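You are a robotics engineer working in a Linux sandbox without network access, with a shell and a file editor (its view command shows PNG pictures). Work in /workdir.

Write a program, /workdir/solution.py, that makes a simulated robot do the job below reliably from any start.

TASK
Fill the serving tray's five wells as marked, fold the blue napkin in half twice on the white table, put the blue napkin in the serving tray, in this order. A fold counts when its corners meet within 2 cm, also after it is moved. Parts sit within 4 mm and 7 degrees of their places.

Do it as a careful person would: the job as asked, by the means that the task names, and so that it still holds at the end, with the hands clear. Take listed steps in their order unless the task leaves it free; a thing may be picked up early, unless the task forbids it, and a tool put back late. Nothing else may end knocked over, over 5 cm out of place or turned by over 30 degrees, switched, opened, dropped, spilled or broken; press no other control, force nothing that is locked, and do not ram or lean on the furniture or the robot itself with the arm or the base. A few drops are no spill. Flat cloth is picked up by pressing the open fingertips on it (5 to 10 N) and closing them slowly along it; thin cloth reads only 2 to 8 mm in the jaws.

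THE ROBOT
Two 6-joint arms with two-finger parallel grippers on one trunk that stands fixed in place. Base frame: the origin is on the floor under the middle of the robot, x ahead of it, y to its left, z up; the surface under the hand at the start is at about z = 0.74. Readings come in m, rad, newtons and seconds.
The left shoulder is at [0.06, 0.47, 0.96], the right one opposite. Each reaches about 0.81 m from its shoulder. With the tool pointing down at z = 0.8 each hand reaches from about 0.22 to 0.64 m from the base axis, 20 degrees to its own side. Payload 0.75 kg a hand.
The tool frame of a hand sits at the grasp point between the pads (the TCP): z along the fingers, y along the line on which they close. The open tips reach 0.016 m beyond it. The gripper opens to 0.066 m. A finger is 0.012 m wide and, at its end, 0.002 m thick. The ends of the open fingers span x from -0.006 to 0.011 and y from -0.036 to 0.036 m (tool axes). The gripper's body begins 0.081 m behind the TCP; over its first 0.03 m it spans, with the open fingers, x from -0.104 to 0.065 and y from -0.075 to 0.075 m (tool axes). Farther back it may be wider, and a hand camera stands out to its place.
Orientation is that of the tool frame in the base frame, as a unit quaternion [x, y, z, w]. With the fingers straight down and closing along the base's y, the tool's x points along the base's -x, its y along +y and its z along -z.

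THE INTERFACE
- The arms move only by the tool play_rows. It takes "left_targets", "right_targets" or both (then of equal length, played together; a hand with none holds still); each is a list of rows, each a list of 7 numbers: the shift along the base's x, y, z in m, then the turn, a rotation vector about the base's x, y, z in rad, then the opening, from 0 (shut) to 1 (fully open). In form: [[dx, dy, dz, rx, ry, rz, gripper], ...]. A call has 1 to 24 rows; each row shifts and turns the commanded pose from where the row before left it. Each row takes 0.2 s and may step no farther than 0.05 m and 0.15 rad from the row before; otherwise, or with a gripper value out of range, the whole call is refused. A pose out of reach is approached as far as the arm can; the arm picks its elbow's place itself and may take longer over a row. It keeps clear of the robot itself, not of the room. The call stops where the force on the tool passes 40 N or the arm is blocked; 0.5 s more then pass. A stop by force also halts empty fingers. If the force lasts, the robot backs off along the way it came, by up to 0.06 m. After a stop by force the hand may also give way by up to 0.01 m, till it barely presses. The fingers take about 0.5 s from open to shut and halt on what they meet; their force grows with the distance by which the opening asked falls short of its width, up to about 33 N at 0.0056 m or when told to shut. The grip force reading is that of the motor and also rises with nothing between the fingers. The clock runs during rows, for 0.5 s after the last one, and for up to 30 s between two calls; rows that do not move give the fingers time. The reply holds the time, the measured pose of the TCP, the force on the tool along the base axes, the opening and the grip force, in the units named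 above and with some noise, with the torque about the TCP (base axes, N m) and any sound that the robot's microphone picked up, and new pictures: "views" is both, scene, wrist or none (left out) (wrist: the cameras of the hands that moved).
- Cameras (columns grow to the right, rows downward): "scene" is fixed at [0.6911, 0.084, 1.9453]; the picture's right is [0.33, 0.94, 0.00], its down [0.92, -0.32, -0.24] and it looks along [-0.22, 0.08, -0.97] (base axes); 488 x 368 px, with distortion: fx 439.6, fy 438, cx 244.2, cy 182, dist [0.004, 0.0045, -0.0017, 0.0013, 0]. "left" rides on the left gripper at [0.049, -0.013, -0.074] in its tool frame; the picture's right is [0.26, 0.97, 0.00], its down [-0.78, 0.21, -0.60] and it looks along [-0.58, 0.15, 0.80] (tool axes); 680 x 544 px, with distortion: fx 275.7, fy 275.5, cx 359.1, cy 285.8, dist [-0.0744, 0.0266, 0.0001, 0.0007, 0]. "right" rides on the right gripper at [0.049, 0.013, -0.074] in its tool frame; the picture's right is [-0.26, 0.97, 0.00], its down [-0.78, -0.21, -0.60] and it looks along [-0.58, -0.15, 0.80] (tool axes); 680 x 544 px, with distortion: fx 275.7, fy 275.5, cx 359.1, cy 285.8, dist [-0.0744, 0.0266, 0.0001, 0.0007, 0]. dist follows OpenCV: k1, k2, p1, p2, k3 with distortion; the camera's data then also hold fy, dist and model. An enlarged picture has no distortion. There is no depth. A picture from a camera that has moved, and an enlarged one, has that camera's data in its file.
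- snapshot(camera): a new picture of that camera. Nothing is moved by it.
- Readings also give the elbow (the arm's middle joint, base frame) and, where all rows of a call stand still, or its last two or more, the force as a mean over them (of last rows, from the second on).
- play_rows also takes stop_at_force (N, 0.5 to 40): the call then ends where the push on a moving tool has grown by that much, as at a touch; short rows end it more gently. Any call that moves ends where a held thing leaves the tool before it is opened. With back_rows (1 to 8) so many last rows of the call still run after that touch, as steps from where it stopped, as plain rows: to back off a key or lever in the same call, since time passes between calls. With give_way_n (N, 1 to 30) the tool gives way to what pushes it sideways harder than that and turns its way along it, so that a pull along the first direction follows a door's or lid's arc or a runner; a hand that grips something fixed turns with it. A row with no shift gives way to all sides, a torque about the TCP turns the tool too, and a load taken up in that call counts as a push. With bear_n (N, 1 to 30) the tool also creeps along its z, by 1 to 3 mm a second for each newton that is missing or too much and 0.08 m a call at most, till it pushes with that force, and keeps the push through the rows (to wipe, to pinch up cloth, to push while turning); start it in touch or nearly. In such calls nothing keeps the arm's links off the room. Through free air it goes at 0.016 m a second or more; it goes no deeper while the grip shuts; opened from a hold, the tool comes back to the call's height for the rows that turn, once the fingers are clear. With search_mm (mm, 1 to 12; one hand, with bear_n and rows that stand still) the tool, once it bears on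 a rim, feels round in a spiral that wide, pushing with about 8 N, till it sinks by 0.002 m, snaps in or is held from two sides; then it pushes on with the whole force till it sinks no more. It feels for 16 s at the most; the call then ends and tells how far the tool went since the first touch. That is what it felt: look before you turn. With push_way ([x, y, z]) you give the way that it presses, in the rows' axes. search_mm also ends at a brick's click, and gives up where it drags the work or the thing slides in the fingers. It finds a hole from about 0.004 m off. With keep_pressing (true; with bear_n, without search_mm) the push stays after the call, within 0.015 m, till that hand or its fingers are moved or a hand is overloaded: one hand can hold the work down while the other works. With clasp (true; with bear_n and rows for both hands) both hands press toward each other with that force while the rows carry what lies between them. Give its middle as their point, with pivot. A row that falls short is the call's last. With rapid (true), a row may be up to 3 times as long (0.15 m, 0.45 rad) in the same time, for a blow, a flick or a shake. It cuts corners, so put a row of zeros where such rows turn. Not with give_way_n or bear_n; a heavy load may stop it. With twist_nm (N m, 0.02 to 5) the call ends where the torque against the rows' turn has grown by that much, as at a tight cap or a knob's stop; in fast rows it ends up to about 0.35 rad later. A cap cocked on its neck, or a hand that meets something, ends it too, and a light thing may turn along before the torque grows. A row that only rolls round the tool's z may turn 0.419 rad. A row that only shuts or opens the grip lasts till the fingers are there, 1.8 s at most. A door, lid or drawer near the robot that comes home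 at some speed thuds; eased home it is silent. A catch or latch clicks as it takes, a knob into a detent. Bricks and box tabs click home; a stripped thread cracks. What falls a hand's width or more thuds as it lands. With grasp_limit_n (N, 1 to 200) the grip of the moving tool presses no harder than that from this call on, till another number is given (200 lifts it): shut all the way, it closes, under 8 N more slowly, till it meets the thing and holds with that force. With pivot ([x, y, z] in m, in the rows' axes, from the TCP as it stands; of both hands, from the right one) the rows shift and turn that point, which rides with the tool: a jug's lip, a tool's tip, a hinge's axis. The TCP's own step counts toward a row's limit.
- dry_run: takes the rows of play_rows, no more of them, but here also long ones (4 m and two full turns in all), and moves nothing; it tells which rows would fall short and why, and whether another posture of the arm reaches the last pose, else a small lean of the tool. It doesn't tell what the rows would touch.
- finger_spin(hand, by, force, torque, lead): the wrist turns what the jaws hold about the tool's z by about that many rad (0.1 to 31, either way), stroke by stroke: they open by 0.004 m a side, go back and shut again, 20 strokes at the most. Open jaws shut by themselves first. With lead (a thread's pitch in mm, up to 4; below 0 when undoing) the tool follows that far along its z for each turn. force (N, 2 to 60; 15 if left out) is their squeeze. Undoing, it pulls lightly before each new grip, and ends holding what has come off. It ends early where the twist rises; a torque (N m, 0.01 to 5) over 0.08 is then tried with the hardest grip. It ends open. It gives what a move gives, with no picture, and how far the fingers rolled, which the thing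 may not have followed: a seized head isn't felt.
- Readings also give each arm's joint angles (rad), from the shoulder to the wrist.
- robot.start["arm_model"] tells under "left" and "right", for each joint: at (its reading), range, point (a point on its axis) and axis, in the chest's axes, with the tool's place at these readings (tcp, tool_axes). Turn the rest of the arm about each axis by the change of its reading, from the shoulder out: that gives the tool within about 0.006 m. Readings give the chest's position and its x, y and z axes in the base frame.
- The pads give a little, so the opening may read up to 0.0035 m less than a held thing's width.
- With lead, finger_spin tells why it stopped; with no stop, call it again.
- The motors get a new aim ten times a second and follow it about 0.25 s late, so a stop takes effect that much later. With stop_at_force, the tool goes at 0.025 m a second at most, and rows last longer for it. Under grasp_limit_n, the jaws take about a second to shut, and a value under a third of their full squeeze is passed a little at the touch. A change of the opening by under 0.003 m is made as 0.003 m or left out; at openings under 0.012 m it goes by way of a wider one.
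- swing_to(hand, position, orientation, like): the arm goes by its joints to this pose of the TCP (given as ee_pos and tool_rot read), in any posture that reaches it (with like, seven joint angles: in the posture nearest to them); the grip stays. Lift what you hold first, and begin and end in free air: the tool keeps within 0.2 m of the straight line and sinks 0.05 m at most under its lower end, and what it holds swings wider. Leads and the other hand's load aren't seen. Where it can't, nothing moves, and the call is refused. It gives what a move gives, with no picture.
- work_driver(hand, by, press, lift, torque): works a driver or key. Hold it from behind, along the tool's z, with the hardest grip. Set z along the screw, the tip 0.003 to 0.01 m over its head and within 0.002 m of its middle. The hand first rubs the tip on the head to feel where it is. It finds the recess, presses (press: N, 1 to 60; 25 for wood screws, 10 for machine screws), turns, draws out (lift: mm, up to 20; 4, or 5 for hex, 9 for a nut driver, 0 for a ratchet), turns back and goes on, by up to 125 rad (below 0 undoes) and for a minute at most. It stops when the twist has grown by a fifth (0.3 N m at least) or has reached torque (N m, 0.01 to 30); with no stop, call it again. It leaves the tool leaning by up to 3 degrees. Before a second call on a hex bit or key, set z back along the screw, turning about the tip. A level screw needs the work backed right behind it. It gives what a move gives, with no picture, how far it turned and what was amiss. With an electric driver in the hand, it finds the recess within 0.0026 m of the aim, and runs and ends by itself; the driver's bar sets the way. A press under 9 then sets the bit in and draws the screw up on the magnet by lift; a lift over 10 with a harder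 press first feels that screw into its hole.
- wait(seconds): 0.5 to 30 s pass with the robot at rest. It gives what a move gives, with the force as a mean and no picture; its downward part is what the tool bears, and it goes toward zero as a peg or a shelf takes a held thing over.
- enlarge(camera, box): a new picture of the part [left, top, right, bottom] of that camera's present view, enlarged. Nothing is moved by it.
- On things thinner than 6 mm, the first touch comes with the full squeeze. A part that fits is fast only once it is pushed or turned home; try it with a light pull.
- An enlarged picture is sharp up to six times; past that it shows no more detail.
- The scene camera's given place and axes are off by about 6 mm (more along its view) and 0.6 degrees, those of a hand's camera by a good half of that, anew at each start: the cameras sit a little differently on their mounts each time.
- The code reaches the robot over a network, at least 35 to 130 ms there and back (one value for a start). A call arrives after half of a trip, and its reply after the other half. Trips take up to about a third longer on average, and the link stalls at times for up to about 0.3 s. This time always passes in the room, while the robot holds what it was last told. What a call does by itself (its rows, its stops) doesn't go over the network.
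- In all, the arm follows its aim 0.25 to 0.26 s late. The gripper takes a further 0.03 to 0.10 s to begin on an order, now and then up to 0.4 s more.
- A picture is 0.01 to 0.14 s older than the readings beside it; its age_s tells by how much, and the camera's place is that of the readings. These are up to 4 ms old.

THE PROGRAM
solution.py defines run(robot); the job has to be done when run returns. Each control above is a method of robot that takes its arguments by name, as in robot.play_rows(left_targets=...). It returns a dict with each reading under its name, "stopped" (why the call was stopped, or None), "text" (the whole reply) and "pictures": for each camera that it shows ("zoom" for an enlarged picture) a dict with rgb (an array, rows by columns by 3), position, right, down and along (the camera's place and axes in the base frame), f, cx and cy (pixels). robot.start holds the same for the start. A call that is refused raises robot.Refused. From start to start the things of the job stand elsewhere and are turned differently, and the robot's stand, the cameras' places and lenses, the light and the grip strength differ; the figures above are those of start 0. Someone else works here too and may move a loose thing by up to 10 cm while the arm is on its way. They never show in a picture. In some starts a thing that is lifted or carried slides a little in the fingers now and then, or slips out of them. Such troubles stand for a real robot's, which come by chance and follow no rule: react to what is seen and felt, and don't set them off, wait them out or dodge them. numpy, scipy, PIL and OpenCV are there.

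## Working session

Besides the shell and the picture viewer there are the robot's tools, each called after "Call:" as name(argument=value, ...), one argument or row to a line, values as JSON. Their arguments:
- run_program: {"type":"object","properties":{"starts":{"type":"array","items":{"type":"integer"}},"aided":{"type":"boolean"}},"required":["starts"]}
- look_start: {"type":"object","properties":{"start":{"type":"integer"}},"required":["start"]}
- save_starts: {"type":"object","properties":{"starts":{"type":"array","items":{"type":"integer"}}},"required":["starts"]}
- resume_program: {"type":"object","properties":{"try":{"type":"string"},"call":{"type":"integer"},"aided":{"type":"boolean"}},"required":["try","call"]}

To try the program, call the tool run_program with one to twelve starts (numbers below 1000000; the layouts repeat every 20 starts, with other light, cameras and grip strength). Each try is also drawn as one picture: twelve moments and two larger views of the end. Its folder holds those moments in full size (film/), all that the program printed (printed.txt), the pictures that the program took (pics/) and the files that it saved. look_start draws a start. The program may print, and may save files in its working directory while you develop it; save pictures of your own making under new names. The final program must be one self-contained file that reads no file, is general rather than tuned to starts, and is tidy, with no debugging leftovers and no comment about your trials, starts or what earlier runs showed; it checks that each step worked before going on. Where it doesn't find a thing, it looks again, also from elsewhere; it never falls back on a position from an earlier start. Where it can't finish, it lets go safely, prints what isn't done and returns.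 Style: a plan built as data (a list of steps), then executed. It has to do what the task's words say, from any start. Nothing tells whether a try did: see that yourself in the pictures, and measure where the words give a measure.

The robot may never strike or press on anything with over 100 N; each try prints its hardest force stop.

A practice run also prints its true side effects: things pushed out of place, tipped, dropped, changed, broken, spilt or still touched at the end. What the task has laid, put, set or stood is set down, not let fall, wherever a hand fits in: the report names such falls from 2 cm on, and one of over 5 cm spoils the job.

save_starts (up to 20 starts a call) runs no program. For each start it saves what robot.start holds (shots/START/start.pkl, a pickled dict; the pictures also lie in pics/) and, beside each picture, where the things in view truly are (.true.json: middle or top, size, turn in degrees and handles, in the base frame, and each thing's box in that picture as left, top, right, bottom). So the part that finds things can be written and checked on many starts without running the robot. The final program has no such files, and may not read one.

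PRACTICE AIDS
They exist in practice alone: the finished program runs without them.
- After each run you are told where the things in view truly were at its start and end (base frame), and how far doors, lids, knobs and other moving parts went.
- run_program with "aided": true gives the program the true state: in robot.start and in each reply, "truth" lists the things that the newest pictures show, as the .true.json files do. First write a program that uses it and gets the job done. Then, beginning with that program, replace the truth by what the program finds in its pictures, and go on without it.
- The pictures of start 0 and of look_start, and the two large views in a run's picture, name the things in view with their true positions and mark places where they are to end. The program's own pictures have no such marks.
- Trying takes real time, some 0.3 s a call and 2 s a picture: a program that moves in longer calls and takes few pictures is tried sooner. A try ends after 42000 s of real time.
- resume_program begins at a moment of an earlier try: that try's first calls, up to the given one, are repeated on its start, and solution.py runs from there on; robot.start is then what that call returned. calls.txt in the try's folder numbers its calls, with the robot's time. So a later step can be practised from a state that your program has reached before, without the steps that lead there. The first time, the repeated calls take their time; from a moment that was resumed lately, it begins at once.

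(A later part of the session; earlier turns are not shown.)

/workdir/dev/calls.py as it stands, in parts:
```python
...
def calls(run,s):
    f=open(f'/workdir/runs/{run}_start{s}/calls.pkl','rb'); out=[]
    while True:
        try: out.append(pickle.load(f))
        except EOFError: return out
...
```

```bash
cd /workdir; cat dev/calls.py; cat > dev/t94.py <<'E'
import pickle, sys, glob, numpy as np
np.set_printoptions(precision=2, suppress=True, linewidth=200)
def load(d):
    out=[]
    with open(d+"/calls.pkl","rb") as f:
        while True:
            try: out.append(pickle.load(f))
            except EOFError: break
    return out
for d in sorted(glob.glob("runs/05[789]_start*")):
    try: L=load(d)
    except Exception: continue
    for i,(n,k,r) in enumerate(L):
        if n=="swing_to" and abs(k["position"][2]-1.0)<0.04 and k["position"][1]<0.35:
            p=L[i-1][2]
            print(d[5:], i, np.array(p["left_joint angles"]), np.array(p["left_ee_pos"]), "->", np.array(r["left_joint angles"]), round(r["t"]-p["t"],1))
L=load("runs/059_start247"); print(L[-1][2]["text"])
E
python3 dev/t94.py
```

```text
import sys,pickle,numpy as np
def calls(run,s):
    f=open(f'/workdir/runs/{run}_start{s}/calls.pkl','rb'); out=[]
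    while True:
        try: out.append(pickle.load(f))
        except EOFError: return out
def napkin(r):
    for t in r.get('truth') or []:
        if t['name']=='blue napkin': return np.array(t['own_corners'])*1e3
if __name__=='__main__':
    run=sys.argv[1]; lo,hi=map(int,sys.argv[3].split(':'))
    for s in sys.argv[2].split(','):
        c=calls(run,s); print('==',s)
        for i,(n,k,r) in list(enumerate(c,1))[lo:hi or None]:
            p=napkin(r)
            if p is not None and 'left_ee_pos' in r: print(i,(1e3*np.array(r['left_ee_pos'])-[0,0,740]).round().astype(int),round(r['left_width']*1e3,1),' '.join('%d,%d,%d'%tuple(q-[0,0,740]) for q in p))
057_start212 133 [ 0.4   0.4   0.    1.65 -2.19 -0.9  -0.14] [0.48 0.15 0.94] -> [ 0.61  0.05  0.    1.72 -0.02  1.4  -1.05] 3.5
057_start213 142 [ 0.41  0.4   0.    1.64 -2.21 -0.92 -0.03] [0.47 0.15 0.94] -> [ 0.66  0.07  0.    1.71 -0.03  1.38 -0.92] 3.4
057_start214 325 [ 0.4   0.38  0.    1.68 -2.16 -0.89 -0.07] [0.47 0.15 0.94] -> [ 0.62  0.08  0.    1.68  0.01  1.39 -0.96] 3.5
057_start216 182 [ 0.41  0.39  0.    1.67 -2.24 -0.93 -0.02] [0.46 0.16 0.93] -> [ 0.61  0.09  0.    1.67 -0.07  1.37 -0.94] 3.5
057_start217 180 [ 0.41  0.38  0.    1.69 -2.17 -0.9   0.01] [0.47 0.16 0.94] -> [ 0.65  0.06  0.    1.72 -0.01  1.37 -0.86] 3.4
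057_start218 123 [ 0.45  0.33  0.    1.77 -2.15 -0.75  0.06] [0.46 0.15 0.94] -> [ 0.7   0.06  0.    1.69 -0.03  1.38 -0.87] 3.5
057_start219 146 [ 0.4   0.39  0.    1.66 -2.13 -0.92 -0.06] [0.47 0.15 0.94] -> [ 0.59  0.01  0.    1.75  0.03  1.37 -0.98] 3.4
057_start220 182 [ 0.4   0.38  0.    1.67 -2.16 -0.91 -0.02] [0.47 0.15 0.94] -> [ 0.61  0.02  0.    1.75  0.01  1.35 -0.93] 3.3
057_start221 172 [ 0.4   0.4   0.    1.64 -2.2  -0.92 -0.09] [0.47 0.15 0.94] -> [ 0.65  0.07  0.    1.71 -0.02  1.38 -0.98] 3.5
057_start222 172 [ 0.41  0.39  0.    1.67 -2.17 -0.91 -0.09] [0.47 0.15 0.94] -> [ 0.64  0.03  0.    1.76 -0.01  1.33 -0.96] 3.4
057_start226 150 [ 0.4   0.39  0.    1.66 -2.13 -0.94 -0.06] [0.47 0.15 0.94] -> [ 0.6   0.03  0.    1.74  0.05  1.35 -0.99] 3.3
058_start227 122 [ 0.41  0.41  0.    1.64 -2.21 -0.92 -0.06] [0.47 0.15 0.93] -> [ 0.63  0.04  0.    1.73 -0.04  1.38 -0.97] 3.5
058_start228 197 [ 0.41  0.41  0.    1.64 -2.2  -0.92 -0.08] [0.47 0.15 0.94] -> [ 0.65  0.07  0.    1.7  -0.02  1.37 -0.96] 3.4
058_start229 132 [ 0.4   0.41  0.    1.65 -2.17 -0.92 -0.04] [0.47 0.15 0.94] -> [ 0.62  0.04  0.    1.72 -0.01  1.38 -0.95] 3.3
058_start230 221 [ 0.39  0.42  0.    1.62 -2.12 -0.89 -0.1 ] [0.49 0.15 0.94] -> [ 0.58  0.05  0.    1.71  0.05  1.41 -1.03] 3.4
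058_start231 147 [ 0.4   0.39  0.    1.67 -2.17 -0.89 -0.05] [0.47 0.15 0.94] -> [ 0.63  0.05  0.    1.71 -0.01  1.38 -0.93] 3.4
058_start232 133 [ 0.4   0.4   0.    1.65 -2.19 -0.91 -0.15] [0.48 0.16 0.94] -> [ 0.62  0.05  0.    1.7  -0.02  1.4  -1.05] 3.3
058_start233 147 [ 0.4   0.41  0.    1.64 -2.21 -0.93 -0.07] [0.47 0.16 0.93] -> [ 0.64  0.1   0.    1.66 -0.03  1.38 -0.95] 3.3
058_start234 143 [ 0.41  0.38  0.    1.69 -2.15 -0.89 -0.06] [0.47 0.15 0.94] -> [ 0.66  0.1   0.    1.66  0.01  1.39 -0.92] 3.4
058_start235 148 [ 0.4   0.39  0.    1.66 -2.15 -0.94 -0.07] [0.47 0.15 0.94] -> [ 0.65  0.04  0.    1.72  0.03  1.34 -0.93] 3.5
058_start236 280 [ 0.42  0.41  0.    1.66 -2.24 -0.92 -0.01] [0.46 0.15 0.93] -> [ 0.67  0.03  0.    1.76 -0.08  1.36 -0.86] 3.4
058_start238 154 [ 0.41  0.38  0.    1.68 -2.2  -0.92 -0.02] [0.46 0.15 0.94] -> [ 0.65  0.09  0.    1.66 -0.03  1.37 -0.92] 3.4
058_start239 127 [ 0.39  0.41  0.    1.62 -2.14 -0.92 -0.05] [0.48 0.15 0.95] -> [ 0.6   0.05  0.    1.71  0.04  1.37 -0.97] 3.6
059_start227 129 [ 0.4   0.43  0.    1.6  -2.2  -0.93 -0.07] [0.48 0.15 0.93] -> [ 0.63  0.04  0.    1.73 -0.04  1.38 -0.97] 3.4
059_start236 172 [ 0.41  0.39  0.    1.67 -2.25 -0.91 -0.01] [0.46 0.16 0.93] -> [ 0.67  0.02  0.    1.75 -0.07  1.36 -0.88] 3.5
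059_start254 171 [ 0.41  0.39  0.    1.68 -2.16 -0.9  -0.07] [0.47 0.15 0.94] -> [ 0.63  0.07  0.    1.71  0.01  1.39 -0.95] 3.4
059_start267 135 [ 0.41  0.41  0.    1.65 -2.21 -0.91 -0.06] [0.47 0.16 0.93] -> [ 0.62  0.06  0.    1.7  -0.04  1.38 -0.96] 3.3
059_start274 179 [ 0.41  0.39  0.    1.67 -2.16 -0.88 -0.05] [0.47 0.15 0.94] -> [ 0.69  0.06  0.    1.71  0.01  1.4  -0.89] 3.3
059_start287 161 [ 0.41  0.41  0.    1.64 -2.23 -0.92 -0.05] [0.47 0.15 0.93] -> [ 0.61  0.09  0.    1.67 -0.04  1.39 -0.98] 3.4
059_start307 131 [ 0.41  0.4   0.    1.65 -2.21 -0.92 -0.06] [0.47 0.15 0.93] -> [ 0.64  0.11  0.    1.64 -0.04  1.39 -0.95] 3.4
059_start327 128 [ 0.41  0.41  0.    1.63 -2.22 -0.92 -0.03] [0.47 0.15 0.94] -> [ 0.66  0.05  0.    1.72 -0.04  1.38 -0.93] 3.6
059_start347 175 [ 0.42  0.39  0.    1.66 -2.22 -0.91 -0.04] [0.47 0.15 0.93] -> [ 0.65  0.08  0.    1.7  -0.04  1.38 -0.94] 3.6
059_start4 151 [ 0.42  0.39  0.    1.67 -2.23 -0.89 -0.05] [0.47 0.15 0.93] -> [ 0.68  0.08  0.    1.68 -0.05  1.41 -0.92] 3.3
059_start81 211 [ 0.4   0.39  0.    1.66 -2.21 -0.92 -0.1 ] [0.47 0.16 0.94] -> [ 0.62  0.05  0.    1.73 -0.02  1.37 -1.01] 3.4
t: 248.2
left_ee_pos: [0.4733, 0.1528, 0.9319]
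left_tool_rot: [0.923, 0.034, 0.006, 0.383]
left_contact_force: [9.0, -4.6, -2.0]
left_wrist_torque: [-0.02, 0.08, 0.13]
left_width: 0.0456
left_grasp_force: 0.1
left_joint angles: [0.41, 0.415, 0.0, 1.632, -2.225, -0.92, -0.035]
left_elbow: [0.2208, 0.4001, 1.2111]
right_ee_pos: [0.2339, -0.507, 0.989]
right_tool_rot: [0.137, 0.99, -0.022, -0.017]
right_contact_force: [0.2, 1.5, -2.5]
right_wrist_torque: [0.04, 0.0, -0.14]
right_width: 0.0442
right_grasp_force: 0.0
right_joint angles: [-0.159, -0.564, 0.0, 2.327, -0.045, 1.415, 0.124]
right_elbow: [-0.0491, -0.453, 1.245]
left joints allow a turn about the tool's z of: [2.967, -2.967]
chest position: [0.0001, 0.0001, 0.9599]
chest axes: [[1.0, 0.0, 0.0], [0.0, 1.0, 0.0], [0.0, 0.0, 1.0]]
```

```bash
cd /workdir; cat dev/t81.py; cat dev/t82.py; python3 dev/t81.py 059; python3 dev/t81.py 058;  python3 dev/t81.py 057
```

```text
"""transport: top corners relative to the lower ones, in the napkin's own frame, through the towing"""
import re,glob,sys; sys.path.insert(0,'dev')
from calls import *
np.set_printoptions(precision=1,suppress=True,linewidth=220)
def rel(r):
    t=next((t for t in r.get('truth') or [] if t['name']=='blue napkin'),None)
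    if t is None: return None
    c=np.array(t['own_corners'])[:,:2]@[1,1j]*1e3; m=np.array(t['centre'])[:2]@[1,1j]*1e3; b=c[1:3].mean()
    u=(b-m)/abs(b-m)/np.exp(-0.25j*np.pi); z=(c-b)/u
    return np.array([z[0].real,z[0].imag,z[3].real,z[3].imag,abs(c[:,None]-c).max(),np.degrees(np.angle(u))])
rows=[]
for run in sys.argv[1:]:
  for d in sorted(glob.glob(f'/workdir/runs/{run}_start*'),key=lambda x:int(x.split('start')[-1])):
    try: t=open(d+'/log.txt').read()
    except OSError: continue
    if 'SPREAD END' not in t or 'SPREAD before carry' not in t: continue
    s=d.split('start')[-1]; C=calls(run,s); job=re.search(r'JOB (.*)',t)
    first=int(re.search(r'\n\[(\d+)\]',t).group(1))-1 if job else 0
    def at(pos):
        n=int(re.findall(r'\n\[(\d+)\]',t[:pos])[-1])-first
        if job: n+=next(i for i,(nm,k,r) in enumerate(C) if nm in('play_rows','swing_to'))
        return next(x for x in (rel(C[i][2]) for i in range(n-1,len(C))) if x is not None)
    try: st=[at(t.rindex('SPREAD before carry'))]+[at(m.start()) for m in re.finditer('SPREAD towing',t)][:4]+[at(t.rindex('SPREAD END'))]
    except (StopIteration,IndexError): continue
    w=re.findall(r'closed left.*WIDTH (\S+)',t)[-1]; rows.append(np.r_[st[0],st[-1]])
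    I=lambda a:' '.join('%3d'%round(v) for v in a)
    print(run,s.rjust(3),'rest',I(st[0][:5]),'| q1',I((st[1]-st[0])[[1,3]]),'q2',I((st[2]-st[0])[[1,3]]),'| shift',I((st[-1]-st[0])[:4]),'| end',I(st[-1][:5]),'yaw',I([st[0][5],st[-1][5]]),'w',w,*([job.group(1).split("'V': ")[1][:-1]] if job else []))
a=np.array(rows); print(len(a),'rest',a[:,:5].mean(0),a[:,:5].std(0),'\nshift',(a[:,6:10]-a[:,:4]).mean(0),(a[:,6:10]-a[:,:4]).std(0),'\nend',a[:,6:11].mean(0),a[:,6:11].std(0),'fail',(a[:,10]>20).sum())
import re,glob,sys
for run in sys.argv[1:]:
  for d in sorted(glob.glob(f'/workdir/runs/{run}_start*'),key=lambda x:int(x.split('start')[-1])):
    try: t=open(d+'/log.txt').read()
    except OSError: continue
    if 'SPREAD END' not in t: continue
    u=t[t.rindex('SPREAD before carry'):]
    g=lambda p:re.search(p,u).group(1)
    print(d[-3:],'top',g(r'top (\S+)'),'stack',g(r'stack (.*?\] .*?\] \S{1,4})'),'pressed',g(r'pressed left (.*)'),'closed',g(r'closed left (.*)'),'F',re.findall(r'F(\[.*?\])',u)[1:3],re.findall(r' w(\S+)',u)[3:8])
059   4 rest   7  -4  -4  -6  10 | q1   1   1 q2   2   3 | shift   0   7  -1   6 | end   7   3  -5   0  12 yaw   7  -5 w 10.4
059  81 rest   6 -15  -5 -15  18 | q1   3   2 q2   3   3 | shift   6  21   0  13 | end  12   6  -5  -2  18 yaw  23 -15 w 10.7
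059 227 rest   2  -4  -3  -5   8 | q1   0   1 q2   3   5 | shift   0   6  -2   6 | end   2   2  -6   1   8 yaw   9  -4 w 10.8
059 236 rest   5  12  -4   5  15 | q1   3   3 q2   3   4 | shift  -1  18  -2  19 | end   4  30  -6  24  30 yaw   6  -2 w 9.2
059 254 rest   9   1  -3  -1  12 | q1  -2   0 q2   5   7 | shift   4   9   6  12 | end  14  10   3  11  18 yaw   7   5 w 10.6
059 267 rest   7  -4  -2  -5   9 | q1   1   1 q2   4   5 | shift   3  11  -1   7 | end  10   7  -3   2  14 yaw   6  -6 w 10.6
059 274 rest   9  -5  -1  -6  11 | q1   2   3 q2   6   6 | shift   1  10  -1   8 | end  10   5  -2   2  13 yaw   6  16 w 10.4
059 287 rest   1  -8 -10  -7  14 | q1   2   1 q2   6   8 | shift   2  10   5  10 | end   3   2  -5   3   8 yaw  16  -2 w 11.1
059 307 rest  12 -10  -1 -11  16 | q1   3   2 q2  11  10 | shift   2  18  -3  12 | end  13   8  -4   2  18 yaw  12  -9 w 10.0
059 327 rest  13  -7  -2 -11  15 | q1   6   0 q2   9   0 | shift  11  20   1   2 | end  23  13  -1  -9  33 yaw   8  -7 w 8.7
059 347 rest   1 -10  -9 -10  15 | q1   4   3 q2   9   7 | shift   2  14   0  10 | end   3   3  -9   0  12 yaw  19  -4 w 10.8
11 rest [ 6.5 -5.1 -4.1 -6.5 13. ] [3.8 6.6 2.9 5.3 2.9] 
shift [ 2.7 13.1  0.1  9.7] [3.1 5.1 2.7 4.2] 
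end [ 9.2  8.  -4.   3.2 16.8] [6.  7.6 2.8 8.1 7.8] fail 2
058 227 rest   7  -1  -5  -4  12 | q1   2   3 q2   6   8 | shift   4  13   5  15 | end  11  11   0  11  16 yaw   7  -9 w 10.8
058 228 rest  -4 -14 -10 -11  18 | q1   5   5 q2   8   7 | shift   2  12   2  11 | end  -1  -2  -9   0   9 yaw  22  -1 w 11.1
058 229 rest   2  -8  -8  -9  13 | q1   3   3 q2   5   5 | shift   4  12   2  10 | end   6   4  -6   1  11 yaw  16   0 w 11.2
058 230 rest   7  -6  -5  -7  12 | q1   3   3 q2   4   4 | shift  -2   8  -2  10 | end   5   3  -7   3  12 yaw  19  -6 w 10.8
058 231 rest   2  -7  -7  -6  11 | q1   1   0 q2   1   0 | shift   3  13   2  12 | end   5   6  -5   6  10 yaw  17 -10 w 9.9
058 232 rest   9  -2  -2  -3  11 | q1   1   1 q2   1   2 | shift   4   9   2   8 | end  13   8   0   5  16 yaw   6  -7 w 10.5
058 233 rest   4 -18  -6 -19  23 | q1   2   2 q2   1   2 | shift   4  11   3  11 | end   8  -7  -3  -8  11 yaw  18  -7 w 3.5
058 234 rest  10  -6  -2  -5  13 | q1   3   2 q2   9   9 | shift  -3  11  -2  10 | end   7   5  -3   5  10 yaw  17   9 w 10.7
058 235 rest   0  -9 -12  -9  17 | q1   2   3 q2   6   6 | shift   0  13   1  14 | end   0   4 -11   5  12 yaw  24   4 w 10.7
058 236 rest   8  -9  -4  -9  14 | q1   2   1 q2   3   1 | shift -37   7  -1   8 | end -29  -2  -5  -1  29 yaw  22  -3 w 11.6
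058 238 rest   9 -10  -3  -9  14 | q1   4   2 q2   4   3 | shift   4  19   0  10 | end  13   9  -3   1  18 yaw  13 -22 w 9.9
058 239 rest   3  -3  -4  -3   7 | q1   1   1 q2   2   2 | shift  -1   6  -1   7 | end   2   3  -5   4   8 yaw   6 -16 w 10.1
12 rest [ 4.8 -7.7 -5.5 -7.8 13.7] [4.1 4.7 3.  4.2 3.8] 
shift [-1.4 11.2  0.8 10.5] [11.   3.4  2.1  2.1] 
end [ 3.3  3.5 -4.7  2.7 13.6] [10.7  4.9  3.1  4.4  5.5] fail 1
057 212 rest   2  -7  -7  -8  13 | q1   2   3 q2   4   4 | shift   2  10   4  12 | end   4   3  -4   4   8 yaw  18  -4 w 11.2
057 213 rest   3 -24  -6 -24  27 | q1   7   6 q2   9   8 | shift   6  17   4  16 | end   9  -7  -2  -8  13 yaw  20   5 w 3.9
057 214 rest   6   0  -5  -1  11 | q1   6   6 q2  14  14 | shift  -3  92   7  17 | end   3  92   2  15  93 yaw  15   3 w 7.4
057 217 rest  -1  -6 -14  -6  16 | q1   1   1 q2   2   2 | shift   1   6   2   7 | end   0   0 -11   1  12 yaw  23  -9 w 10.9
057 218 rest   6  -3  -5  -7  11 | q1   0   1 q2   0   1 | shift   0   5  -1   4 | end   6   2  -6  -2  13 yaw   5 -14 w 8.8
057 219 rest  15   9   1  -8  27 | q1   4   0 q2   4   0 | shift   5   9   4   3 | end  20  17   5  -5  37 yaw   2 -24 w 2.4
057 220 rest  -1 -11 -10 -10  16 | q1   4   4 q2   6   5 | shift   0  13   2  13 | end  -1   2  -8   3   9 yaw  21   1 w 11.0
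057 221 rest   3  -2  -5  -3   9 | q1   6   6 q2   6   6 | shift   7  18   6  18 | end  10  16   1  15  21 yaw  12 -15 w 8.1
057 222 rest   2 -15  -5 -13  18 | q1   5   5 q2   7   6 | shift   0  16  -2  13 | end   2   1  -7   0   9 yaw  17   3 w 10.9
057 226 rest   7  -4 -13  -6  19 | q1   0   1 q2   0   1 | shift   3   7   3   6 | end  10   3 -10   0  20 yaw   5  -4 w 10.5
10 rest [ 4.1 -6.3 -6.8 -8.6 16.7] [4.4 8.5 4.1 6.  6.1] 
shift [ 2.2 19.4  2.8 10.9] [ 2.9 24.7  2.8  5.1] 
end [ 6.3 13.1 -4.   2.3 23.5] [ 6.  27.3  5.2  7.2 24.6] fail 4
```

```bash
cd /workdir; grep -v "bearings\|^\[" runs/059_start274/log.txt | cut -c1-200 | sed -n 1,140p
```

```text
VARIANT {'nips': [[0.032, 0.0097], [0.032, 0.0097], [0.033, 0.006], [0.037, 0.0], [0.042, 0.0]], 'pat': False}
STEP find the tray and its parts 0
    tray fit 340 0.8 [-0.6 -0.4  4.4  0.   0.  -2.7]
    seated? butter pot 0.01 [1.5 1.4]
    seated? dip pot 0.02 [ 0.4 -0.8]
    seated? salt shaker 0.09 [8.1 6.5]
    seated? pepper shaker 0.04 [-5.3  4.9]
    seated? juice glass 0.41 [2.1 1.1]
    spotted butter pot spot_standing True 0.74 [589.5 507.8 788. ]
    spotted dip pot spot_standing True 0.82 [489.8 496.7 792. ]
    spotted salt shaker spot_standing True 0.87 [550.6 407.5 799.5]
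    spotted pepper shaker spot_standing True 0.81 [634.8 417.3 799.5]
    shakers [(np.float64(0.14756745617440917), 1), (np.float64(0.5759661880890634), 0)]
STEP stand the butter pot in its well 5
    grips butter pot 2.35 lean 0.0 0.0 [-99.8 -96.7] room 23 9
    sighted butter pot 0.82 [1.1 1.5] [-0.8 -1.5 36.9]
    sighted butter pot 0.78 [0.2 0.1] [-0.4 -1.1 24.7]
    sighted butter pot 0.82 [0.4 0. ] [-0.5 -1.  24.7]
    sighted butter pot 0.82 [-0.6  0. ] [ 0.1 -0.3 -0.6]
    off centre butter pot 0.003 [ 2.8 -0.2 -0.6]
    in hand 0.77 0.86 [-0.3 -0.5 -1.2 -1.1  0.6  0. ]
    foot butter pot [-1.2 -1.1 20.3]
    in hand 0.77 0.86 [ -0.4  -0.6  -1.5 -10.8   6.3   0.2]
    foot butter pot [-1.9  1.5  9.1]
    in hand 0.77 0.85 [-0.3 -0.5 -1.3 -4.3  2.5 -0. ]
    foot butter pot [ 1.9 -0.6  7.5]
    in hand 0.78 0.86 [ -0.4  -0.6  -1.5 -10.8   6.2   0.2]
    foot butter pot [-1.8  0.4  2.8]
    in hand 0.78 0.86 [-0.4 -0.7 -1.5 -7.6  4.4  0. ]
    foot butter pot [ 0.1 -0.7  1.9]
    in hand 0.79 0.86 [ -0.4  -0.6  -1.5 -10.8   6.2   0. ]
    foot butter pot [ 1.3  0.6 -2.8]
    in hand 0.8 0.86 [ -0.4  -0.7  -1.5 -16.3   9.3   0.2]
    foot butter pot [ -0.5   0.6 -12.2]
    reached [ -0.5   0.6 -12.2]
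    seated? butter pot 0.74 [-0.5 -0.8]
STEP stand the dip pot in its well 18
    grips dip pot 2.51 lean 0.0 0.0 [ -99.3 -123.9] room 27 13
    sighted dip pot 0.79 [-0.3  1.1] [-2.8 -1.5 39.7]
    sighted dip pot 0.67 [-0.3  0.4] [-0.8  0.  22.6]
    sighted dip pot 0.67 [0.  0.7] [-1.1 -0.2 22.6]
    sighted dip pot 0.71 [ 0.1 -0.4] [ 0.  -0.3 -0.3]
    off centre dip pot 0.003 [ 2.8 -0.1 -0.3]
    in hand 0.26 0.81 [ -0.6  -0.4   5.8  18.2 -25.4   0.2]
    foot dip pot [ 1.6 -0.5 23.8]
    in hand 0.82 0.82 [0. 0. 0. 0. 0. 0.]
    foot dip pot [-2.3  0.8  8.7]
    in hand 0.82 0.82 [ 0.   0.  -0.1 -4.4  6.1  0.1]
    foot dip pot [-1.2 -0.4  5. ]
    in hand 0.82 0.82 [ 0.   0.  -0.1  0.   0.   0. ]
    foot dip pot [-0.7 -0.1  3.3]
    in hand 0.81 0.81 [ 0.   0.  -0.1 -4.4  6.1  0.1]
    foot dip pot [ 0.9 -0.8 -3.3]
    in hand 0.82 0.82 [0. 0. 0. 0. 0. 0.]
    foot dip pot [ 1.7  0.2 -9.6]
    reached [ 1.7  0.2 -9.6]
    seated? dip pot 0.74 [0.4 0.8]
STEP stand the salt shaker in its well 30
    grips salt shaker 2.46 lean 8.0 1.0 [-160.6 -162.8] room 26 12
    sighted salt shaker 0.54 [1.2 0.7] [-2.7  3.2 48.8]
    sighted salt shaker 0.5 [ 0.1 -0.1] [-2.7  0.2 28.1]
    sighted salt shaker 0.95 [-1.1  0. ] [-1.5  0.1 28.1]
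    sighted salt shaker 0.96 [-0.4  0.4] [ 0.4  0.3 -1.9]
    off centre salt shaker True [ 2.2  0.3 -1.9]
    NOT SEATED an arm was stopped on its way (stopped in row 7 (left hand): the held thing left the tool; the commanded pose is now the measured one)
    tray fit 315 0.74 [-0.1 -0.9 -0.1  0.   0.  -1.9]
    seated? butter pot 0.74 [-0.7 -0.8]
    seated? dip pot 0.76 [-0.2  0.4]
    seated? salt shaker 0.11 [8.1 6.5]
    seated? pepper shaker 0.04 [7.1 7.5]
    seated? juice glass 0.42 [2.  1.2]
    spotted salt shaker spot_standing True 0.86 [550.6 407.3 799.5]
    spotted pepper shaker spot_standing True 0.55 [666.9 398.5 799.5]
    ends [(0.68, 0.87, -76, 90), (0.11, 0.81, 104, 90)]
    ends [(0.14, 0.81, 104, 90), (0.68, 0.87, -76, 90)]
    spotted pepper shaker spot_lying True 0.79 [675.3 361.2 759. ]
    shakers [(np.float64(0.17015386081856418), 1), (np.float64(0.44155893723169964), 0)]
    ends [(0.89, 0.93, -75, 90), (0.19, 0.82, 105, 90)]
    lying sighted 0.93 [ 1.4 -0.2  0.  -0.   0.  24. ]
    grips pepper shaker 2.26 lean 0.0 0.0 [163.1 161.5] room 26 12
    sighted pepper shaker 0.7 [0.5 1.2] [ 2.5 -1.8 55.6]
    sighted pepper shaker 0.62 [ 0.1 -0.4] [ 1.5  0.  34.2]
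    sighted pepper shaker 0.87 [-1.   0.2] [ 2.6 -0.6 34.2]
    sighted pepper shaker 0.91 [-1.2  1.1] [-0.1  0.4  0.3]
    off centre pepper shaker True [2.7 0.3 0.3]
    in hand 0.92 0.92 [0.  0.1 0.  0.  0.  0. ]
    foot pepper shaker [ 2.1 -3.7 26.4]
    in hand 0.93 0.93 [0.  0.1 0.  0.  0.  0. ]
    foot pepper shaker [-1.   0.8 12.2]
    in hand 0.93 0.93 [0.  0.1 0.  0.  0.  0. ]
    foot pepper shaker [-0.6 -0.3  6.5]
    in hand 0.93 0.93 [0.  0.1 0.  0.  0.  0. ]
    foot pepper shaker [ 0.3  0.  -4.6]
    in hand 0.93 0.93 [0.  0.1 0.  0.  0.  0. ]
    foot pepper shaker [  0.5  -0.3 -12.4]
    reached [  0.5  -0.3 -12.4]
    seated? pepper shaker 0.69 [ 1.5 -1.8]
    tray fit 297 0.7 [-2.6 -1.  -1.5  0.   0.  -2. ]
    seated? butter pot 0.74 [-0.8 -1. ]
    seated? dip pot 0.75 [-0.5  0.4]
    seated? salt shaker 0.11 [8.1 6.6]
    seated? pepper shaker 0.61 [ 1.9 -1.7]
    seated? juice glass 0.42 [1.6 1.2]
    spotted salt shaker spot_standing True 0.57 [674.3 370.8 799.5]
    ends [(0.67, 0.88, -76, 90), (0.11, 0.81, 104, 90)]
    ends [(0.13, 0.81, 104, 90), (0.68, 0.88, -76, 90)]
    spotted salt shaker spot_lying True 0.8 [675.2 361.4 759. ]
    shakers [(np.float64(0.4438775281111399), 0)]
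    ends [(0.9, 0.93, -75, 90), (0.15, 0.83, 105, 90)]
    lying sighted 0.93 [ 1.8 -0.1  0.  -0.   0.  21. ]
    rake [1, 0, 13] [-51, 20, 0]
    tray fit 281 0.66 [-1.9 -0.8 -3.4  0.   0.  -2.2]
    seated? butter pot 0.73 [-1.2 -1. ]
    seated? dip pot 0.74 [-1.1  0.4]
    seated? salt shaker 0.1 [7.9 6.6]
    seated? pepper shaker 0.63 [ 1.9 -1.6]
    seated? juice glass 0.45 [0.8 1.1]
    spotted salt shaker spot_standing True 0.58 [654.3 371.1 799.5]
    ends [(0.78, 0.88, -83, 90), (0.08, 0.81, 98, 90)]
    ends [(0.08, 0.81, 98, 90), (0.78, 0.88, -83, 90)]
    spotted salt shaker spot_lying True 0.8 [653.7 361.  759. ]
    shakers [(np.float64(0.42499203483263653), 0)]
    ends [(0.98, 0.92, -82, 90), (0.14, 0.83, 98, 90)]
    lying sighted 0.92 [ 2.   0.2  0.  -0.   0.   9. ]
    righting [np.float64(4.95), np.float64(4.95), np.float64(5.69), np.float64(5.91)]
    pick lean 19.0 [652, 375, 770] [ 16.  50. -87.] place lean 15.0 [577, 451, 770] [  15.   67. -116.] width 0.026 RELAY
    lying sighted 0.91 [ 0.3 -0.3  0.  -0.   0.   3. ]
    tray fit 309 0.73 [-0.6 -0.4  4.4  0.   0.  10.1]
    seated? butter pot 0.74 [-0.7 -0.8]
    seated? dip pot 0.76 [-0.2  0.4]
    seated? salt shaker 0.11 [8.1 6.5]
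    seated? pepper shaker 0.64 [ 2.  -1.5]
    seated? juice glass 0.44 [1.9 1.2]
    spotted salt shaker spot_standing True 0.59 [654.7 371.  799.5]
    ends [(0.77, 0.88, -82, 90), (0.13, 0.82, 98, 90)]
    ends [(0.11, 0.82, 97, 90), (0.77, 0.88, -82, 90)]
    spotted salt shaker spot_lying True 0.8 [654.3 361.  759. ]
    shakers [(np.float64(0.44405679901440936), 0)]
    ends [(1.0, 0.92, -82, 90), (0.16, 0.81, 98, 90)]
    lying sighted 0.92 [ 0.9 -0.1  0.  -0.   0.   7.5]
```

```bash
cd /workdir; grep -v "bearings\|^\[\|ends \[" runs/059_start274/log.txt | cut -c1-200 | grep -n "STEP\|glass\|TROUBLE\|NOT SEATED\|righting\|pick lean\|at pick" | sed -n 1,90p; cat src/d_tray_see.py
```

```text
2:STEP find the tray and its parts 0
8:    seated? juice glass 0.41 [2.1 1.1]
14:STEP stand the butter pot in its well 5
37:STEP stand the dip pot in its well 18
58:STEP stand the salt shaker in its well 30
65:    NOT SEATED an arm was stopped on its way (stopped in row 7 (left hand): the held thing left the tool; the commanded pose is now the measured one)
71:    seated? juice glass 0.42 [2.  1.2]
100:    seated? juice glass 0.42 [1.6 1.2]
111:    seated? juice glass 0.45 [0.8 1.1]
116:    righting [np.float64(4.95), np.float64(4.95), np.float64(5.69), np.float64(5.91)]
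117:    pick lean 19.0 [652, 375, 770] [ 16.  50. -87.] place lean 15.0 [577, 451, 770] [  15.   67. -116.] width 0.026 RELAY
124:    seated? juice glass 0.44 [1.9 1.2]
129:    righting [np.float64(4.95), np.float64(5.14), np.float64(5.68), np.float64(5.87)]
130:    pick lean 19.0 [651, 382, 768] [16. 50. 92.] place lean 15.0 [579, 457, 768] [15. 68. 63.] width 0.026 RELAY
132:    at pick [2, -1, 4]
138:    seated? juice glass 0.45 [1.1 1.1]
143:    righting [np.float64(1.72), np.float64(1.83), np.float64(1.72), np.float64(1.73), np.float64(1.82), np.float64(2.18)]
144:    pick lean 32.0 [580, 454, 766] [-38.  59. 110.] place lean 49.0 [580, 464, 786] [50. 75. 57.] width 0.026 
146:    at pick [1, 0, 2]
152:    seated? juice glass 0.42 [1.7 1.2]
179:STEP stand the pepper shaker in its well 125
180:STEP stand the juice glass in its well 125
181:STEP fold the napkin in half 125
196:STEP take the folded napkin's open corner 144
203:STEP fold the napkin in half again 155
224:STEP lay the napkin in the tray 183
230:    seated? juice glass 0.46 [0. 1.]
243:STEP see that the salt shaker still stands upright 199
245:STEP see that the pepper shaker still stands upright 200
247:STEP check the filled tray 201
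253:    seated? juice glass 0.48 [-3.7  1.2]


# ---------------------------------------------------------------- seeing the tray and its parts

# The tray's frame lies on the table under its middle, with x along the row of wells and y toward that row.
TRAY_HALF = np.array([0.1495, 0.165])
BLOCK_Y, BLOCK_TOP, RIM_TOP, FLOOR_TOP, WELL_FLOOR = 0.075, 0.032, 0.0242, 0.006, 0.018
WELL_Y, LABEL_Y, LABEL_HALF = 0.1283, 0.087, np.array([0.02235, 0.00776])
BAY_MIDDLE, BAY_HALF = np.array([0.0, -0.0415, FLOOR_TOP]), np.array([0.141, 0.115])
TRAY_BOXES = np.array([[[-0.15, 0.073, 0], [0.15, 0.165, BLOCK_TOP]], [[-0.15, -0.165, 0], [0.15, -0.156, RIM_TOP]],
                       [[-0.15, -0.165, 0], [-0.141, 0.075, RIM_TOP]], [[0.141, -0.165, 0], [0.15, 0.075, RIM_TOP]],
                       [[-0.15, -0.165, 0], [0.15, 0.165, FLOOR_TOP]]])
WELL_LOOK, SIDE_LOOK = (0.45, 0.5, 0.5, 0.0), (0.5, 0.75, 0.9, 0.5)
CORNER_SIGNS = np.array([[-1, -1], [1, -1], [1, 1], [-1, 1]])

# A part's top is a bright ring as wide as its wall, or a cap with holes; hue is log(red / green) and log(blue / green)
# there. It is held depth below its top. Its well lies behind the label with its name, which has the given look.
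Part = namedtuple("Part", "name radius foot height wall holes hue contrast depth well_x well_radius label")
GLASS = Part("juice glass", 0.028, 0.0245, 0.080, 0.0024, 0, (0.05, 0.0), 0.1, 0.009, -0.11246, 0.02733, (-0.46, -0.77, -0.91, 0.4))
DIP = Part("dip pot", 0.025, 0.0215, 0.046, 0.003, 0, (-0.4, -0.3), 0.3, 0.003, -0.04316, 0.02436, (0.09, -0.54, -0.36, 0.25))
BUTTER = Part("butter pot", 0.0215, 0.018, 0.042, 0.003, 0, (0.15, -0.9), 0.3, 0.003, 0.02012, 0.02084, (-0.64, -0.76, -0.15, 0.35))
SALT = Part("salt shaker", 0.013, 0.013, 0.0535, 0.0, 6, (0.03, 0.0), 0.4, 0.011, 0.07341, 0.01531, (-0.69, -0.91, -1.03, 0.45))
PEPPER = Part("pepper shaker", 0.013, 0.013, 0.0535, 0.0, 3, (0.03, 0.0), 0.4, 0.011, 0.12135, 0.01518, (0.6, 0.43, 0.3, 0.0))
PARTS = (BUTTER, DIP, SALT, PEPPER, GLASS)
HOLE_RING, CAP_RISE = 0.0055, 0.0012
ROLLING_WAYS = np.eye(6)[[0, 1, 5]] * [1, 1, 1, 30, 30, 30]
FAINT_MATCH, LEAST_MATCH, FAIR_MATCH, SURE_MATCH, WHITE_SHARE = 0.22, 0.3, 0.38, 0.68, 0.8


def ring(count):
    angles = np.arange(count) * 2 * np.pi / count
    return np.stack([np.cos(angles), np.sin(angles), 0 * angles], 1)


def standing(part, ground, yaw, slant=0.0):
    """The frame of the part's top when it stands at this point, slanting toward yaw."""
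    axes = turn(UP * yaw) @ turn(Y * slant)
    return pose(ground + UP * part.foot * np.sin(slant) + axes[:, 2] * part.height, axes)


def lying(part, ground, yaw):
    """The frame of the part's top when it lies on its side over this point, with its top toward yaw."""
    axes = turn(UP * yaw) @ turn(Y * np.arctan2(part.height, part.radius - part.foot))
    return pose(ground + UP * (part.radius + part.foot) / 2 + axes[:, 2] * part.height / 2, axes)


def lies(top):
    return top[2, 2] < 0.85


def box_distance(points, boxes):
    beyond = np.maximum(boxes[:, 0] - points[:, None], points[:, None] - boxes[:, 1])
    return np.linalg.norm(np.maximum(beyond, 0), axis=2).min()


def ground_height(points):
    """How high a part stands at these places in the tray's frame: on the table, in the bay, on the block or in a well."""
    on_tray = (abs(points[:, :2]) < TRAY_HALF).all(1)
    in_well = np.min([np.hypot(points[:, 0] - part.well_x, points[:, 1] - WELL_Y) for part in PARTS], 0) < 0.012
    return np.select([in_well, on_tray & (points[:, 1] > BLOCK_Y), on_tray], [WELL_FLOOR + 0.003, BLOCK_TOP, FLOOR_TOP], 0.0)


def beyond_bay(points):
    """How far these points of the tray's frame lie outside its bay."""
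    return (abs(points - BAY_MIDDLE)[..., :2] - BAY_HALF).max(-1)


def propped(part, top, tray):
    """The frame of the lying part's top if, with its foot in the bay, it rests on whatever edge it reaches across."""
    local = inverse(tray) @ top
    foot, yaw = axis_points(part, local)[2], heading(local[:3, 2])
    if beyond_bay(foot) > -0.5 * part.foot:
        return top
    underside = np.linspace([part.foot, 0, -part.height], [part.radius, 0, -0.004], 20)
    for slant in np.arange(np.arctan2(part.height, part.radius - part.foot), 0.6, -0.035):
        local = standing(part, np.r_[foot[:2], FLOOR_TOP], yaw, slant)
        if box_distance(apply(local, underside), TRAY_BOXES[:4]) > 0:
            break
    return tray @ local


def axis_points(part, top):
    """The top, middle and foot of the part."""
    return apply(top, np.outer([0, -0.5, -1], UP * part.height))


def tray_edges(eye):
    """The tray's edges as seen from this point, all in the tray's frame."""
    edges = Edges()
    for part in PARTS:
        edges += Edges.circle([part.well_x, WELL_Y, BLOCK_TOP], part.well_radius, WELL_LOOK, 24)
        corners = np.c_[[part.well_x, LABEL_Y] + CORNER_SIGNS * LABEL_HALF, [BLOCK_TOP] * 4]
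        for index, count in enumerate((11, 4, 11, 4)):
            edges += Edges.line(corners[index], corners[(index + 1) % 4], part.label, count)
    x, y = TRAY_HALF
    corners = np.array([[-x, -y], [x, -y], [x, BLOCK_Y], [x, y], [-x, y], [-x, BLOCK_Y]])
    for start, end in zip(corners, np.roll(corners, -1, 0)):
        facing = np.cross([*(end - start), 0], UP)[:2] @ (eye[:2] - start) > 0
        height = 0 if facing else BLOCK_TOP if min(start[1], end[1]) >= BLOCK_Y else RIM_TOP
        edges += Edges.line([*start, height], [*end, height], SIDE_LOOK, int(np.linalg.norm(end - start) / 0.008))
    return edges


def spot_tray(view):
    """The tray's frame, roughly: where its brown shape and its two coloured labels match the picture best."""
    plan = Map(view, (0.0, -0.6), (1.1, 0.85), TABLE_Z + RIM_TOP, 0.005)
    red, green, blue = np.moveaxis(np.log(plan.shade + 0.03), -1, 0)
    brown = np.clip((red - blue - 0.15) / 0.15, 0, 1) * (green < -0.6) * (red > green)
    layers = np.dstack([brown, blue > -0.4, green - red > 0.25, (green - blue > 0.5) & (green > -0.8)]).astype(np.float32)
    offsets = np.arange(-48, 49) * plan.cell
    options = []
    for yaw in np.radians(np.arange(0, 360, 4)):
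        local = (grid(offsets, offsets, [0]) @ turn(UP * yaw)).reshape(len(offsets), len(offsets), 3)[..., :2]
        beyond = (abs(local) - TRAY_HALF).max(-1)
        labels = [(abs(local - [part.well_x, LABEL_Y]) < LABEL_HALF + 0.002).all(-1) for part in (DIP, BUTTER)]
        shapes = [beyond < 0, (beyond > 0) & (beyond < 0.02), *labels]
        template = np.dstack([shape * weight / shape.sum() for shape, weight in zip(shapes, (3, 1, 0.6, 0.6))])
        _, score, _, cell = cv2.minMaxLoc(cv2.matchTemplate(layers, template.astype(np.float32), cv2.TM_CCORR))
        options.append((score, yaw, plan.place(np.add(cell, 48))[0]))
    _, yaw, middle = max(options, key=lambda option: option[0])
    return flat(middle, yaw)


def fit_tray(view, frame):
    """The tray's frame from a rough one, and how far the scene camera has to be moved for its size to be right.

    None if the tray is not there.
    """
    camera = inverse(frame) @ view.camera
    edges, shifts = tray_edges(camera[:3, 3]), np.arange(-0.018, 0.0181, 0.003)
    rough = best_camera(view, edges, camera, np.zeros(3), grid(shifts, shifts, [0], [0], [0], 4 * shifts), 3)
    steps = np.c_[np.eye(6)[:, [0, 1, 5]] * [0.01, 0.01, 0.05], np.r_[0.015 * unit(rough[:3, 3]), 0, 0, 0]]
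    fit = Fit(view, lambda x: edges, lambda x: nudged(rough, steps @ x, np.zeros(3)), np.zeros(4), (5, 3, 3))
    note("tray fit", fit.count, round(fit.share, 2), 1e3 * steps @ fit.x)
    if fit.share < 0.45:
        return None
    frame = view.camera @ inverse(nudged(rough, steps[:, :3] @ fit.x[:3], np.zeros(3)))
    return frame, frame[:3, :3] @ steps[:3, 3] * fit.x[3]


def circle_colours(view, frame, steps, radii, count):
    """The log colours on circles round the frame's origin after each of the steps, and where the second is in view."""
    circles = (np.reshape(radii, (-1, 1, 1)) * ring(count)).reshape(-1, 3) @ frame[:3, :3].T
    points = frame[:3, 3] + steps[:, None, :3] + circles + np.cross(steps[:, None, 3:], circles)
    pixels = view.project(points).reshape(len(steps), len(radii), count, 2)
    return np.log(view.colour(pixels) + 8), view.sees(pixels[:, 1])


def top_match(view, part, frame, steps, width):
    """How well the picture shows the part's top after each of these steps from the frame at its middle; 1 is best.

    The top is lighter than what lies beside it, unless that is white.
    """
    radii = part.radius + np.array([-width, width, width - part.wall, -width - part.wall][:4 if part.wall else 2])
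    colours, seen = circle_colours(view, frame, steps, radii, 36)
    hues = colours[:, 0, :, ::2] - colours[:, 0, :, 1:2]
    light = colours[..., 1:].mean(-1) if part.hue[1] > -0.1 else colours[..., 1]
    rises = (light[:, ::2] - light[:, 1::2]) * np.where(colours[:, 1::2].min(-1) > np.log(WHITE_SHARE * view.white), -1, 1)
    rise = np.maximum(np.tanh(rises / part.contrast), -0.4).mean(1)
    return (rise * np.exp(-((hues - part.hue) ** 2).sum(-1) / 0.3) * seen).sum(1) / np.maximum(seen.sum(1), 22)


def outline(view, part, frame, count=48):
    """Points round the part as the camera sees it with its top at the frame, and the directions that lead out of it."""
    rims = apply(frame, np.r_[part.radius * ring(32), part.foot * ring(32) - UP * part.height])
    hull = rims[cv2.convexHull(view.project(rims).astype(np.float32), returnPoints=False)[:, 0]]
    hull = np.r_[hull, hull[:1]]
    ways = np.r_[0, np.cumsum(np.linalg.norm(np.diff(view.project(hull), axis=0), axis=1))]
    points = np.stack([np.interp(np.arange(count) * ways[-1] / count, ways, values) for values in hull.T], 1)
    return points, unit(np.cross(np.roll(points, -1, 0) - np.roll(points, 1, 0), points - view.camera[:3, 3]))


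def stepped(points, frame, steps):
    """The points after each of these small steps of the frame."""
    return points + steps[:, None, :3] + np.cross(steps[:, None, 3:], points - frame[:3, 3])


def outline_colours(view, part, frame, steps, width):
    """The log colours just inside and just outside the part's outline after each of the steps, and which are in view."""
    points, outward = outline(view, part, frame)
    pixels = [view.project(stepped(points, frame, steps) + side * width * outward) for side in (-1, 1)]
    return *(np.log(view.colour(each) + 8) for each in pixels), view.sees(pixels[1])


def outline_match(view, part, frame, steps, width):
    """How well the picture shows the part's outline after each of the steps, against any background."""
    inner, outer, seen = outline_colours(view, part, frame, steps, 0.7 * width)
    return (np.tanh(np.linalg.norm(inner - outer, axis=-1) / 0.5) * seen).sum(1) / np.maximum(seen.sum(1), 24)


def shows_top(view, part, top):
    """Whether the camera sees enough of the part's top to place it; a cap that is seen nearly edge-on does not do."""
    return part.wall or unit(view.camera[:3, 3] - top[:3, 3]) @ top[:3, 2] > 0.4


def close_match(view, part, frame, steps, width):
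    """Like top_match, but from near by: by both edges of a rim, or by the holes in a cap."""
    if part.wall:
        radii = part.radius + 0.45 * np.array([width, -width] * 2) - [0, 0, part.wall, part.wall]
        colours, _ = circle_colours(view, frame, steps, radii, 48)
        return np.tanh(np.linalg.norm(colours[:, ::2] - colours[:, 1::2], axis=-1) / (2 * part.contrast)).mean((1, 2))
    colours, _ = circle_colours(view, frame @ pose(UP * CAP_RISE), steps, HOLE_RING + np.array([0, -0.002, 0.002]), 48)
    light = colours.mean(-1)
    dark = np.tanh((light[:, 1:].min(1) - light[:, 0]) / 0.5)
    dark -= np.maximum(np.roll(dark, 3, 1), np.roll(dark, -3, 1)).clip(0)
    return dark.clip(0).reshape(len(steps), part.holes, -1).mean(1).max(1)


def hue_match(view, part, colours):
    """Near 1 for those of the log colours that have the hue of the part's side."""
    colours = colours - np.log(view.whites + 8)
    return np.exp(-((colours[..., ::2] - colours[..., 1:2] - part.hue) ** 2).sum(-1) / (0.1 + 0.3 * np.dot(part.hue, part.hue)))


def tint_match(view, part, frame, steps):
    """What the glass adds to its match after each of the steps by greying the brown tray; in dim light its rim is faint."""
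    if part is not GLASS:
        return np.zeros(len(steps))
    inner, outer, _ = outline_colours(view, part, frame, steps, 0.003)
    browner = (outer - inner) @ [1, -0.5, -0.5]
    return 0.4 * (np.tanh(browner / 0.08) * hue_match(view, part, inner)).mean(1) - 0.1


def side_points(view, part, top, angles, depths):
    """Points on the part's side, at these angles from where it faces the camera and these depths below its top."""
    facing = heading(apply(inverse(top), view.camera[:3, 3]))
    return apply(top, [part.foot * level(facing + angle) - UP * depth for angle in angles for depth in depths])


def side_match(view, part, frame, steps, width):
    """How well the picture shows the lying part after each of the steps: by its hue, its outline and a shaker's cap."""
    inner, outer, _ = outline_colours(view, part, frame, steps, width + 0.002)
    change = inner - outer - 0.85 * (inner - outer).mean(-1, keepdims=True)
    depths = np.r_[0.003, 0.006, np.linspace(0.3, 0.85, 4) * part.height]
    points = side_points(view, part, frame, np.linspace(-0.8, 0.8, 5), depths)
    colours = np.log(view.colour(view.project(stepped(points, frame, steps))) + 8).reshape(len(steps), 5, -1, 3)
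    score = np.sqrt(hue_match(view, part, colours).mean((1, 2)))
    score *= (np.tanh(np.linalg.norm(change, axis=-1) / 0.2) * np.sqrt(hue_match(view, part, inner))).mean(1)
    if part.holes:
        light = np.quantile(colours[..., 1], 0.3, axis=1) - np.log(view.white)
        cap, side = light[:, :2].mean(1), light[:, 2:].mean(1)
        apart = np.tanh((side + 0.65) / 0.25)
        score *= (0.8 + 0.2 * np.tanh(np.sign(apart) * (side - cap) / 0.3)) * (0.5 + 0.5 * abs(apart))
    return score


def refine_top(view, part, frame, ways, reach, match=top_match):
    """The frame of the part's top, sought up to reach along each of the ways (steps of length 1), and its match."""
    for spacing, width in ((0.0015 if match is top_match else 0.001, 0.0014), (0.0004, 0.001), (0.00015, 0.0008)):
        offsets = spacing * np.arange(-round(reach / spacing), round(reach / spacing) + 1)
        steps = grid(*[offsets] * len(ways)) @ ways
        scores = match(view, part, frame, steps, width)
        frame, reach = nudged(frame, steps[scores.argmax()]), spacing
    return frame, scores.max()


def side_light(views, part, top):
    """How light the part's side is, from the pictures that show it; lying, it is better lit and gleams along its middle."""
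    lights, weights = [], []
    for view in views:
        eye = apply(inverse(top), view.camera[:3, 3])
        angles = (-0.7, 0.7) if lies(top) else (0.0,)
        pixels = view.project(side_points(view, part, top, angles, np.linspace(0.02, 0.04, 6)))
        lights.append(view.colour(pixels)[:, 2].reshape(-1, 6).mean(1).min() / view.white / len(angles))
        weights.append(view.sees(pixels).all() * np.clip((np.hypot(*eye[:2]) - part.radius) / np.linalg.norm(eye), 0, 0.37))
    return np.average(lights, weights=np.square(weights) + 1e-9)


def cap_contrast(view, part, top):
    """How much a shaker's side just below its top differs from that farther down, as it does at the cap."""
    points = side_points(view, part, top, np.linspace(-0.9, 0.9, 7), (0.0035, 0.006, 0.013, 0.016))
    light = np.log(view.colour(view.project(points))[:, 1] + 8).reshape(7, 2, 2).mean(2)
    return np.median(abs(light[:, 0] - light[:, 1]))


def refine_lying(view, part, top, tray, reach):
    """The frame of the top of the part that lies about there, its match, and how well its taper or its cap fits."""
    for _ in range(4):
        top, match = refine_top(view, part, top, ROLLING_WAYS, reach, side_match)
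        resting = propped(part, top, tray)
        if abs(resting[2, 2] - top[2, 2]) < 0.06:
            break
        top = resting
    fine, fit = refine_top(view, part, top, ROLLING_WAYS, 0.003, outline_match)
    return fine, match, cap_contrast(view, part, top) + cap_contrast(view, part, fine) if part.holes else fit


def refine_either_way(view, part, top, tray, reach):
    """The same if the part may also lie the other way round; it has to be seen from its side."""
    ends = axis_points(part, top)
    reversed_top = lying(part, np.r_[ends[1, :2], ends[:, 2].min() - part.foot], heading(-top[:3, 2]))
    tops, matches, fits = zip(*[refine_lying(view, part, guess, tray, reach) for guess in (top, reversed_top)])
    note("ends", [(round(float(e), 2), round(float(m), 2), round(np.degrees(heading(t[:3, 2]))), round(np.degrees(np.arccos(t[2, 2])))) for e, t, m in zip(fits, tops, matches)])
    return tops[np.argmax(fits)], max(matches), max(fits)


def spot_standing(view, part, tray, places):
    """The frame of the part's top where it seems most to stand at one of the places, and its match."""
    off_rim = abs((abs(apply(inverse(tray), places)[:, :2]) - TRAY_HALF).max(1) + 0.0045) > 0.0045 + 0.7 * part.foot
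    frame, steps = pose(tray[:3, 3] + UP * part.height), np.c_[places - tray[:3, 3], 0 * places][off_rim]
    scores, tints = np.concatenate([[top_match(view, part, frame, chunk, 0.0015), tint_match(view, part, frame, chunk)]
                                    for chunk in np.array_split(steps, 20)], 1)
    best = np.argmax(scores + tints)
    top, match = refine_top(view, part, nudged(frame, steps[best]), np.eye(6)[:2], 0.003)
    return top, (match + scores[best]) / 2


def spot_lying(view, part, tray, places):
    """The same for a part that lies on its side; its match is lowered to compare with that of a standing one."""
    colours = np.log(view.colour(view.project(places + UP * part.radius), 3) + 8)
    places = places[np.argsort(-hue_match(view, part, colours))[:max(1, (hue_match(view, part, colours) > 0.4).sum())]]
    guesses, middle = [], view.on_plane(view.size / 2, TABLE_Z)[0]
    for yaw in np.radians(np.arange(0, 360, 15)):
        chunks = np.array_split(np.c_[places - middle, 0 * places], len(places) // 500 + 1)
        scores = np.concatenate([side_match(view, part, lying(part, middle, yaw), chunk, 0.002) for chunk in chunks])
        guesses.append((scores.max(), places[scores.argmax()], yaw))
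    options = [refine_either_way(view, part, lying(part, place, yaw), tray, 0.005)
               for _, place, yaw in sorted(guesses, key=lambda guess: -guess[0])[:2]]
    top, match, _ = max(options, key=lambda option: option[1])
    return top, match - (0.18 if part.wall else 0.08)


def spot_part(view, part, tray, others, mistakes):
    """The frame of the part's top on or near the tray, clear of the tops of the others; None if it is not seen.

    A find outside the bay counts for less, and so does one that is like an earlier mistake.
    """
    best = (LEAST_MATCH, None)
    for in_bay in (True, False):
        for spot, spacing in ((spot_standing, 0.002), (spot_lying, 0.004)):
            offsets = np.arange(-0.24, 0.24, spacing)
            places = grid(offsets, offsets, [0])
            places = places[(beyond_bay(places) < -0.5 * part.foot) == in_bay]
            places = apply(tray, places + np.outer(ground_height(places), UP))
            for other, top in others.items():
                for point in axis_points(other, top)[:, :2]:
                    places = places[np.linalg.norm(places[:, :2] - point, axis=1) > 0.9 * (part.radius + other.radius)]
            top, match = spot(view, part, tray, places)
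            match += tint_match(view, part, top, np.zeros((1, 6)))[0]
            local = inverse(tray) @ top
            beyond = beyond_bay(axis_points(part, local))
            match -= 0.1 * (beyond.max() > 0.004 if local[2, 2] < 0.15 else beyond[2] > -0.5 * part.foot)
            match -= 0.15 * sum(lies(each) == lies(top) and np.linalg.norm(gap(each, local)[:2]) < 0.01 for each in mistakes)
            note("spotted", part.name, spot.__name__, in_bay, round(match, 2), 1e3 * top[:3, 3])
            best = max(best, (match, top), key=lambda option: option[0])
            if best[0] > SURE_MATCH:
                return best[1]
    return best[1]
```

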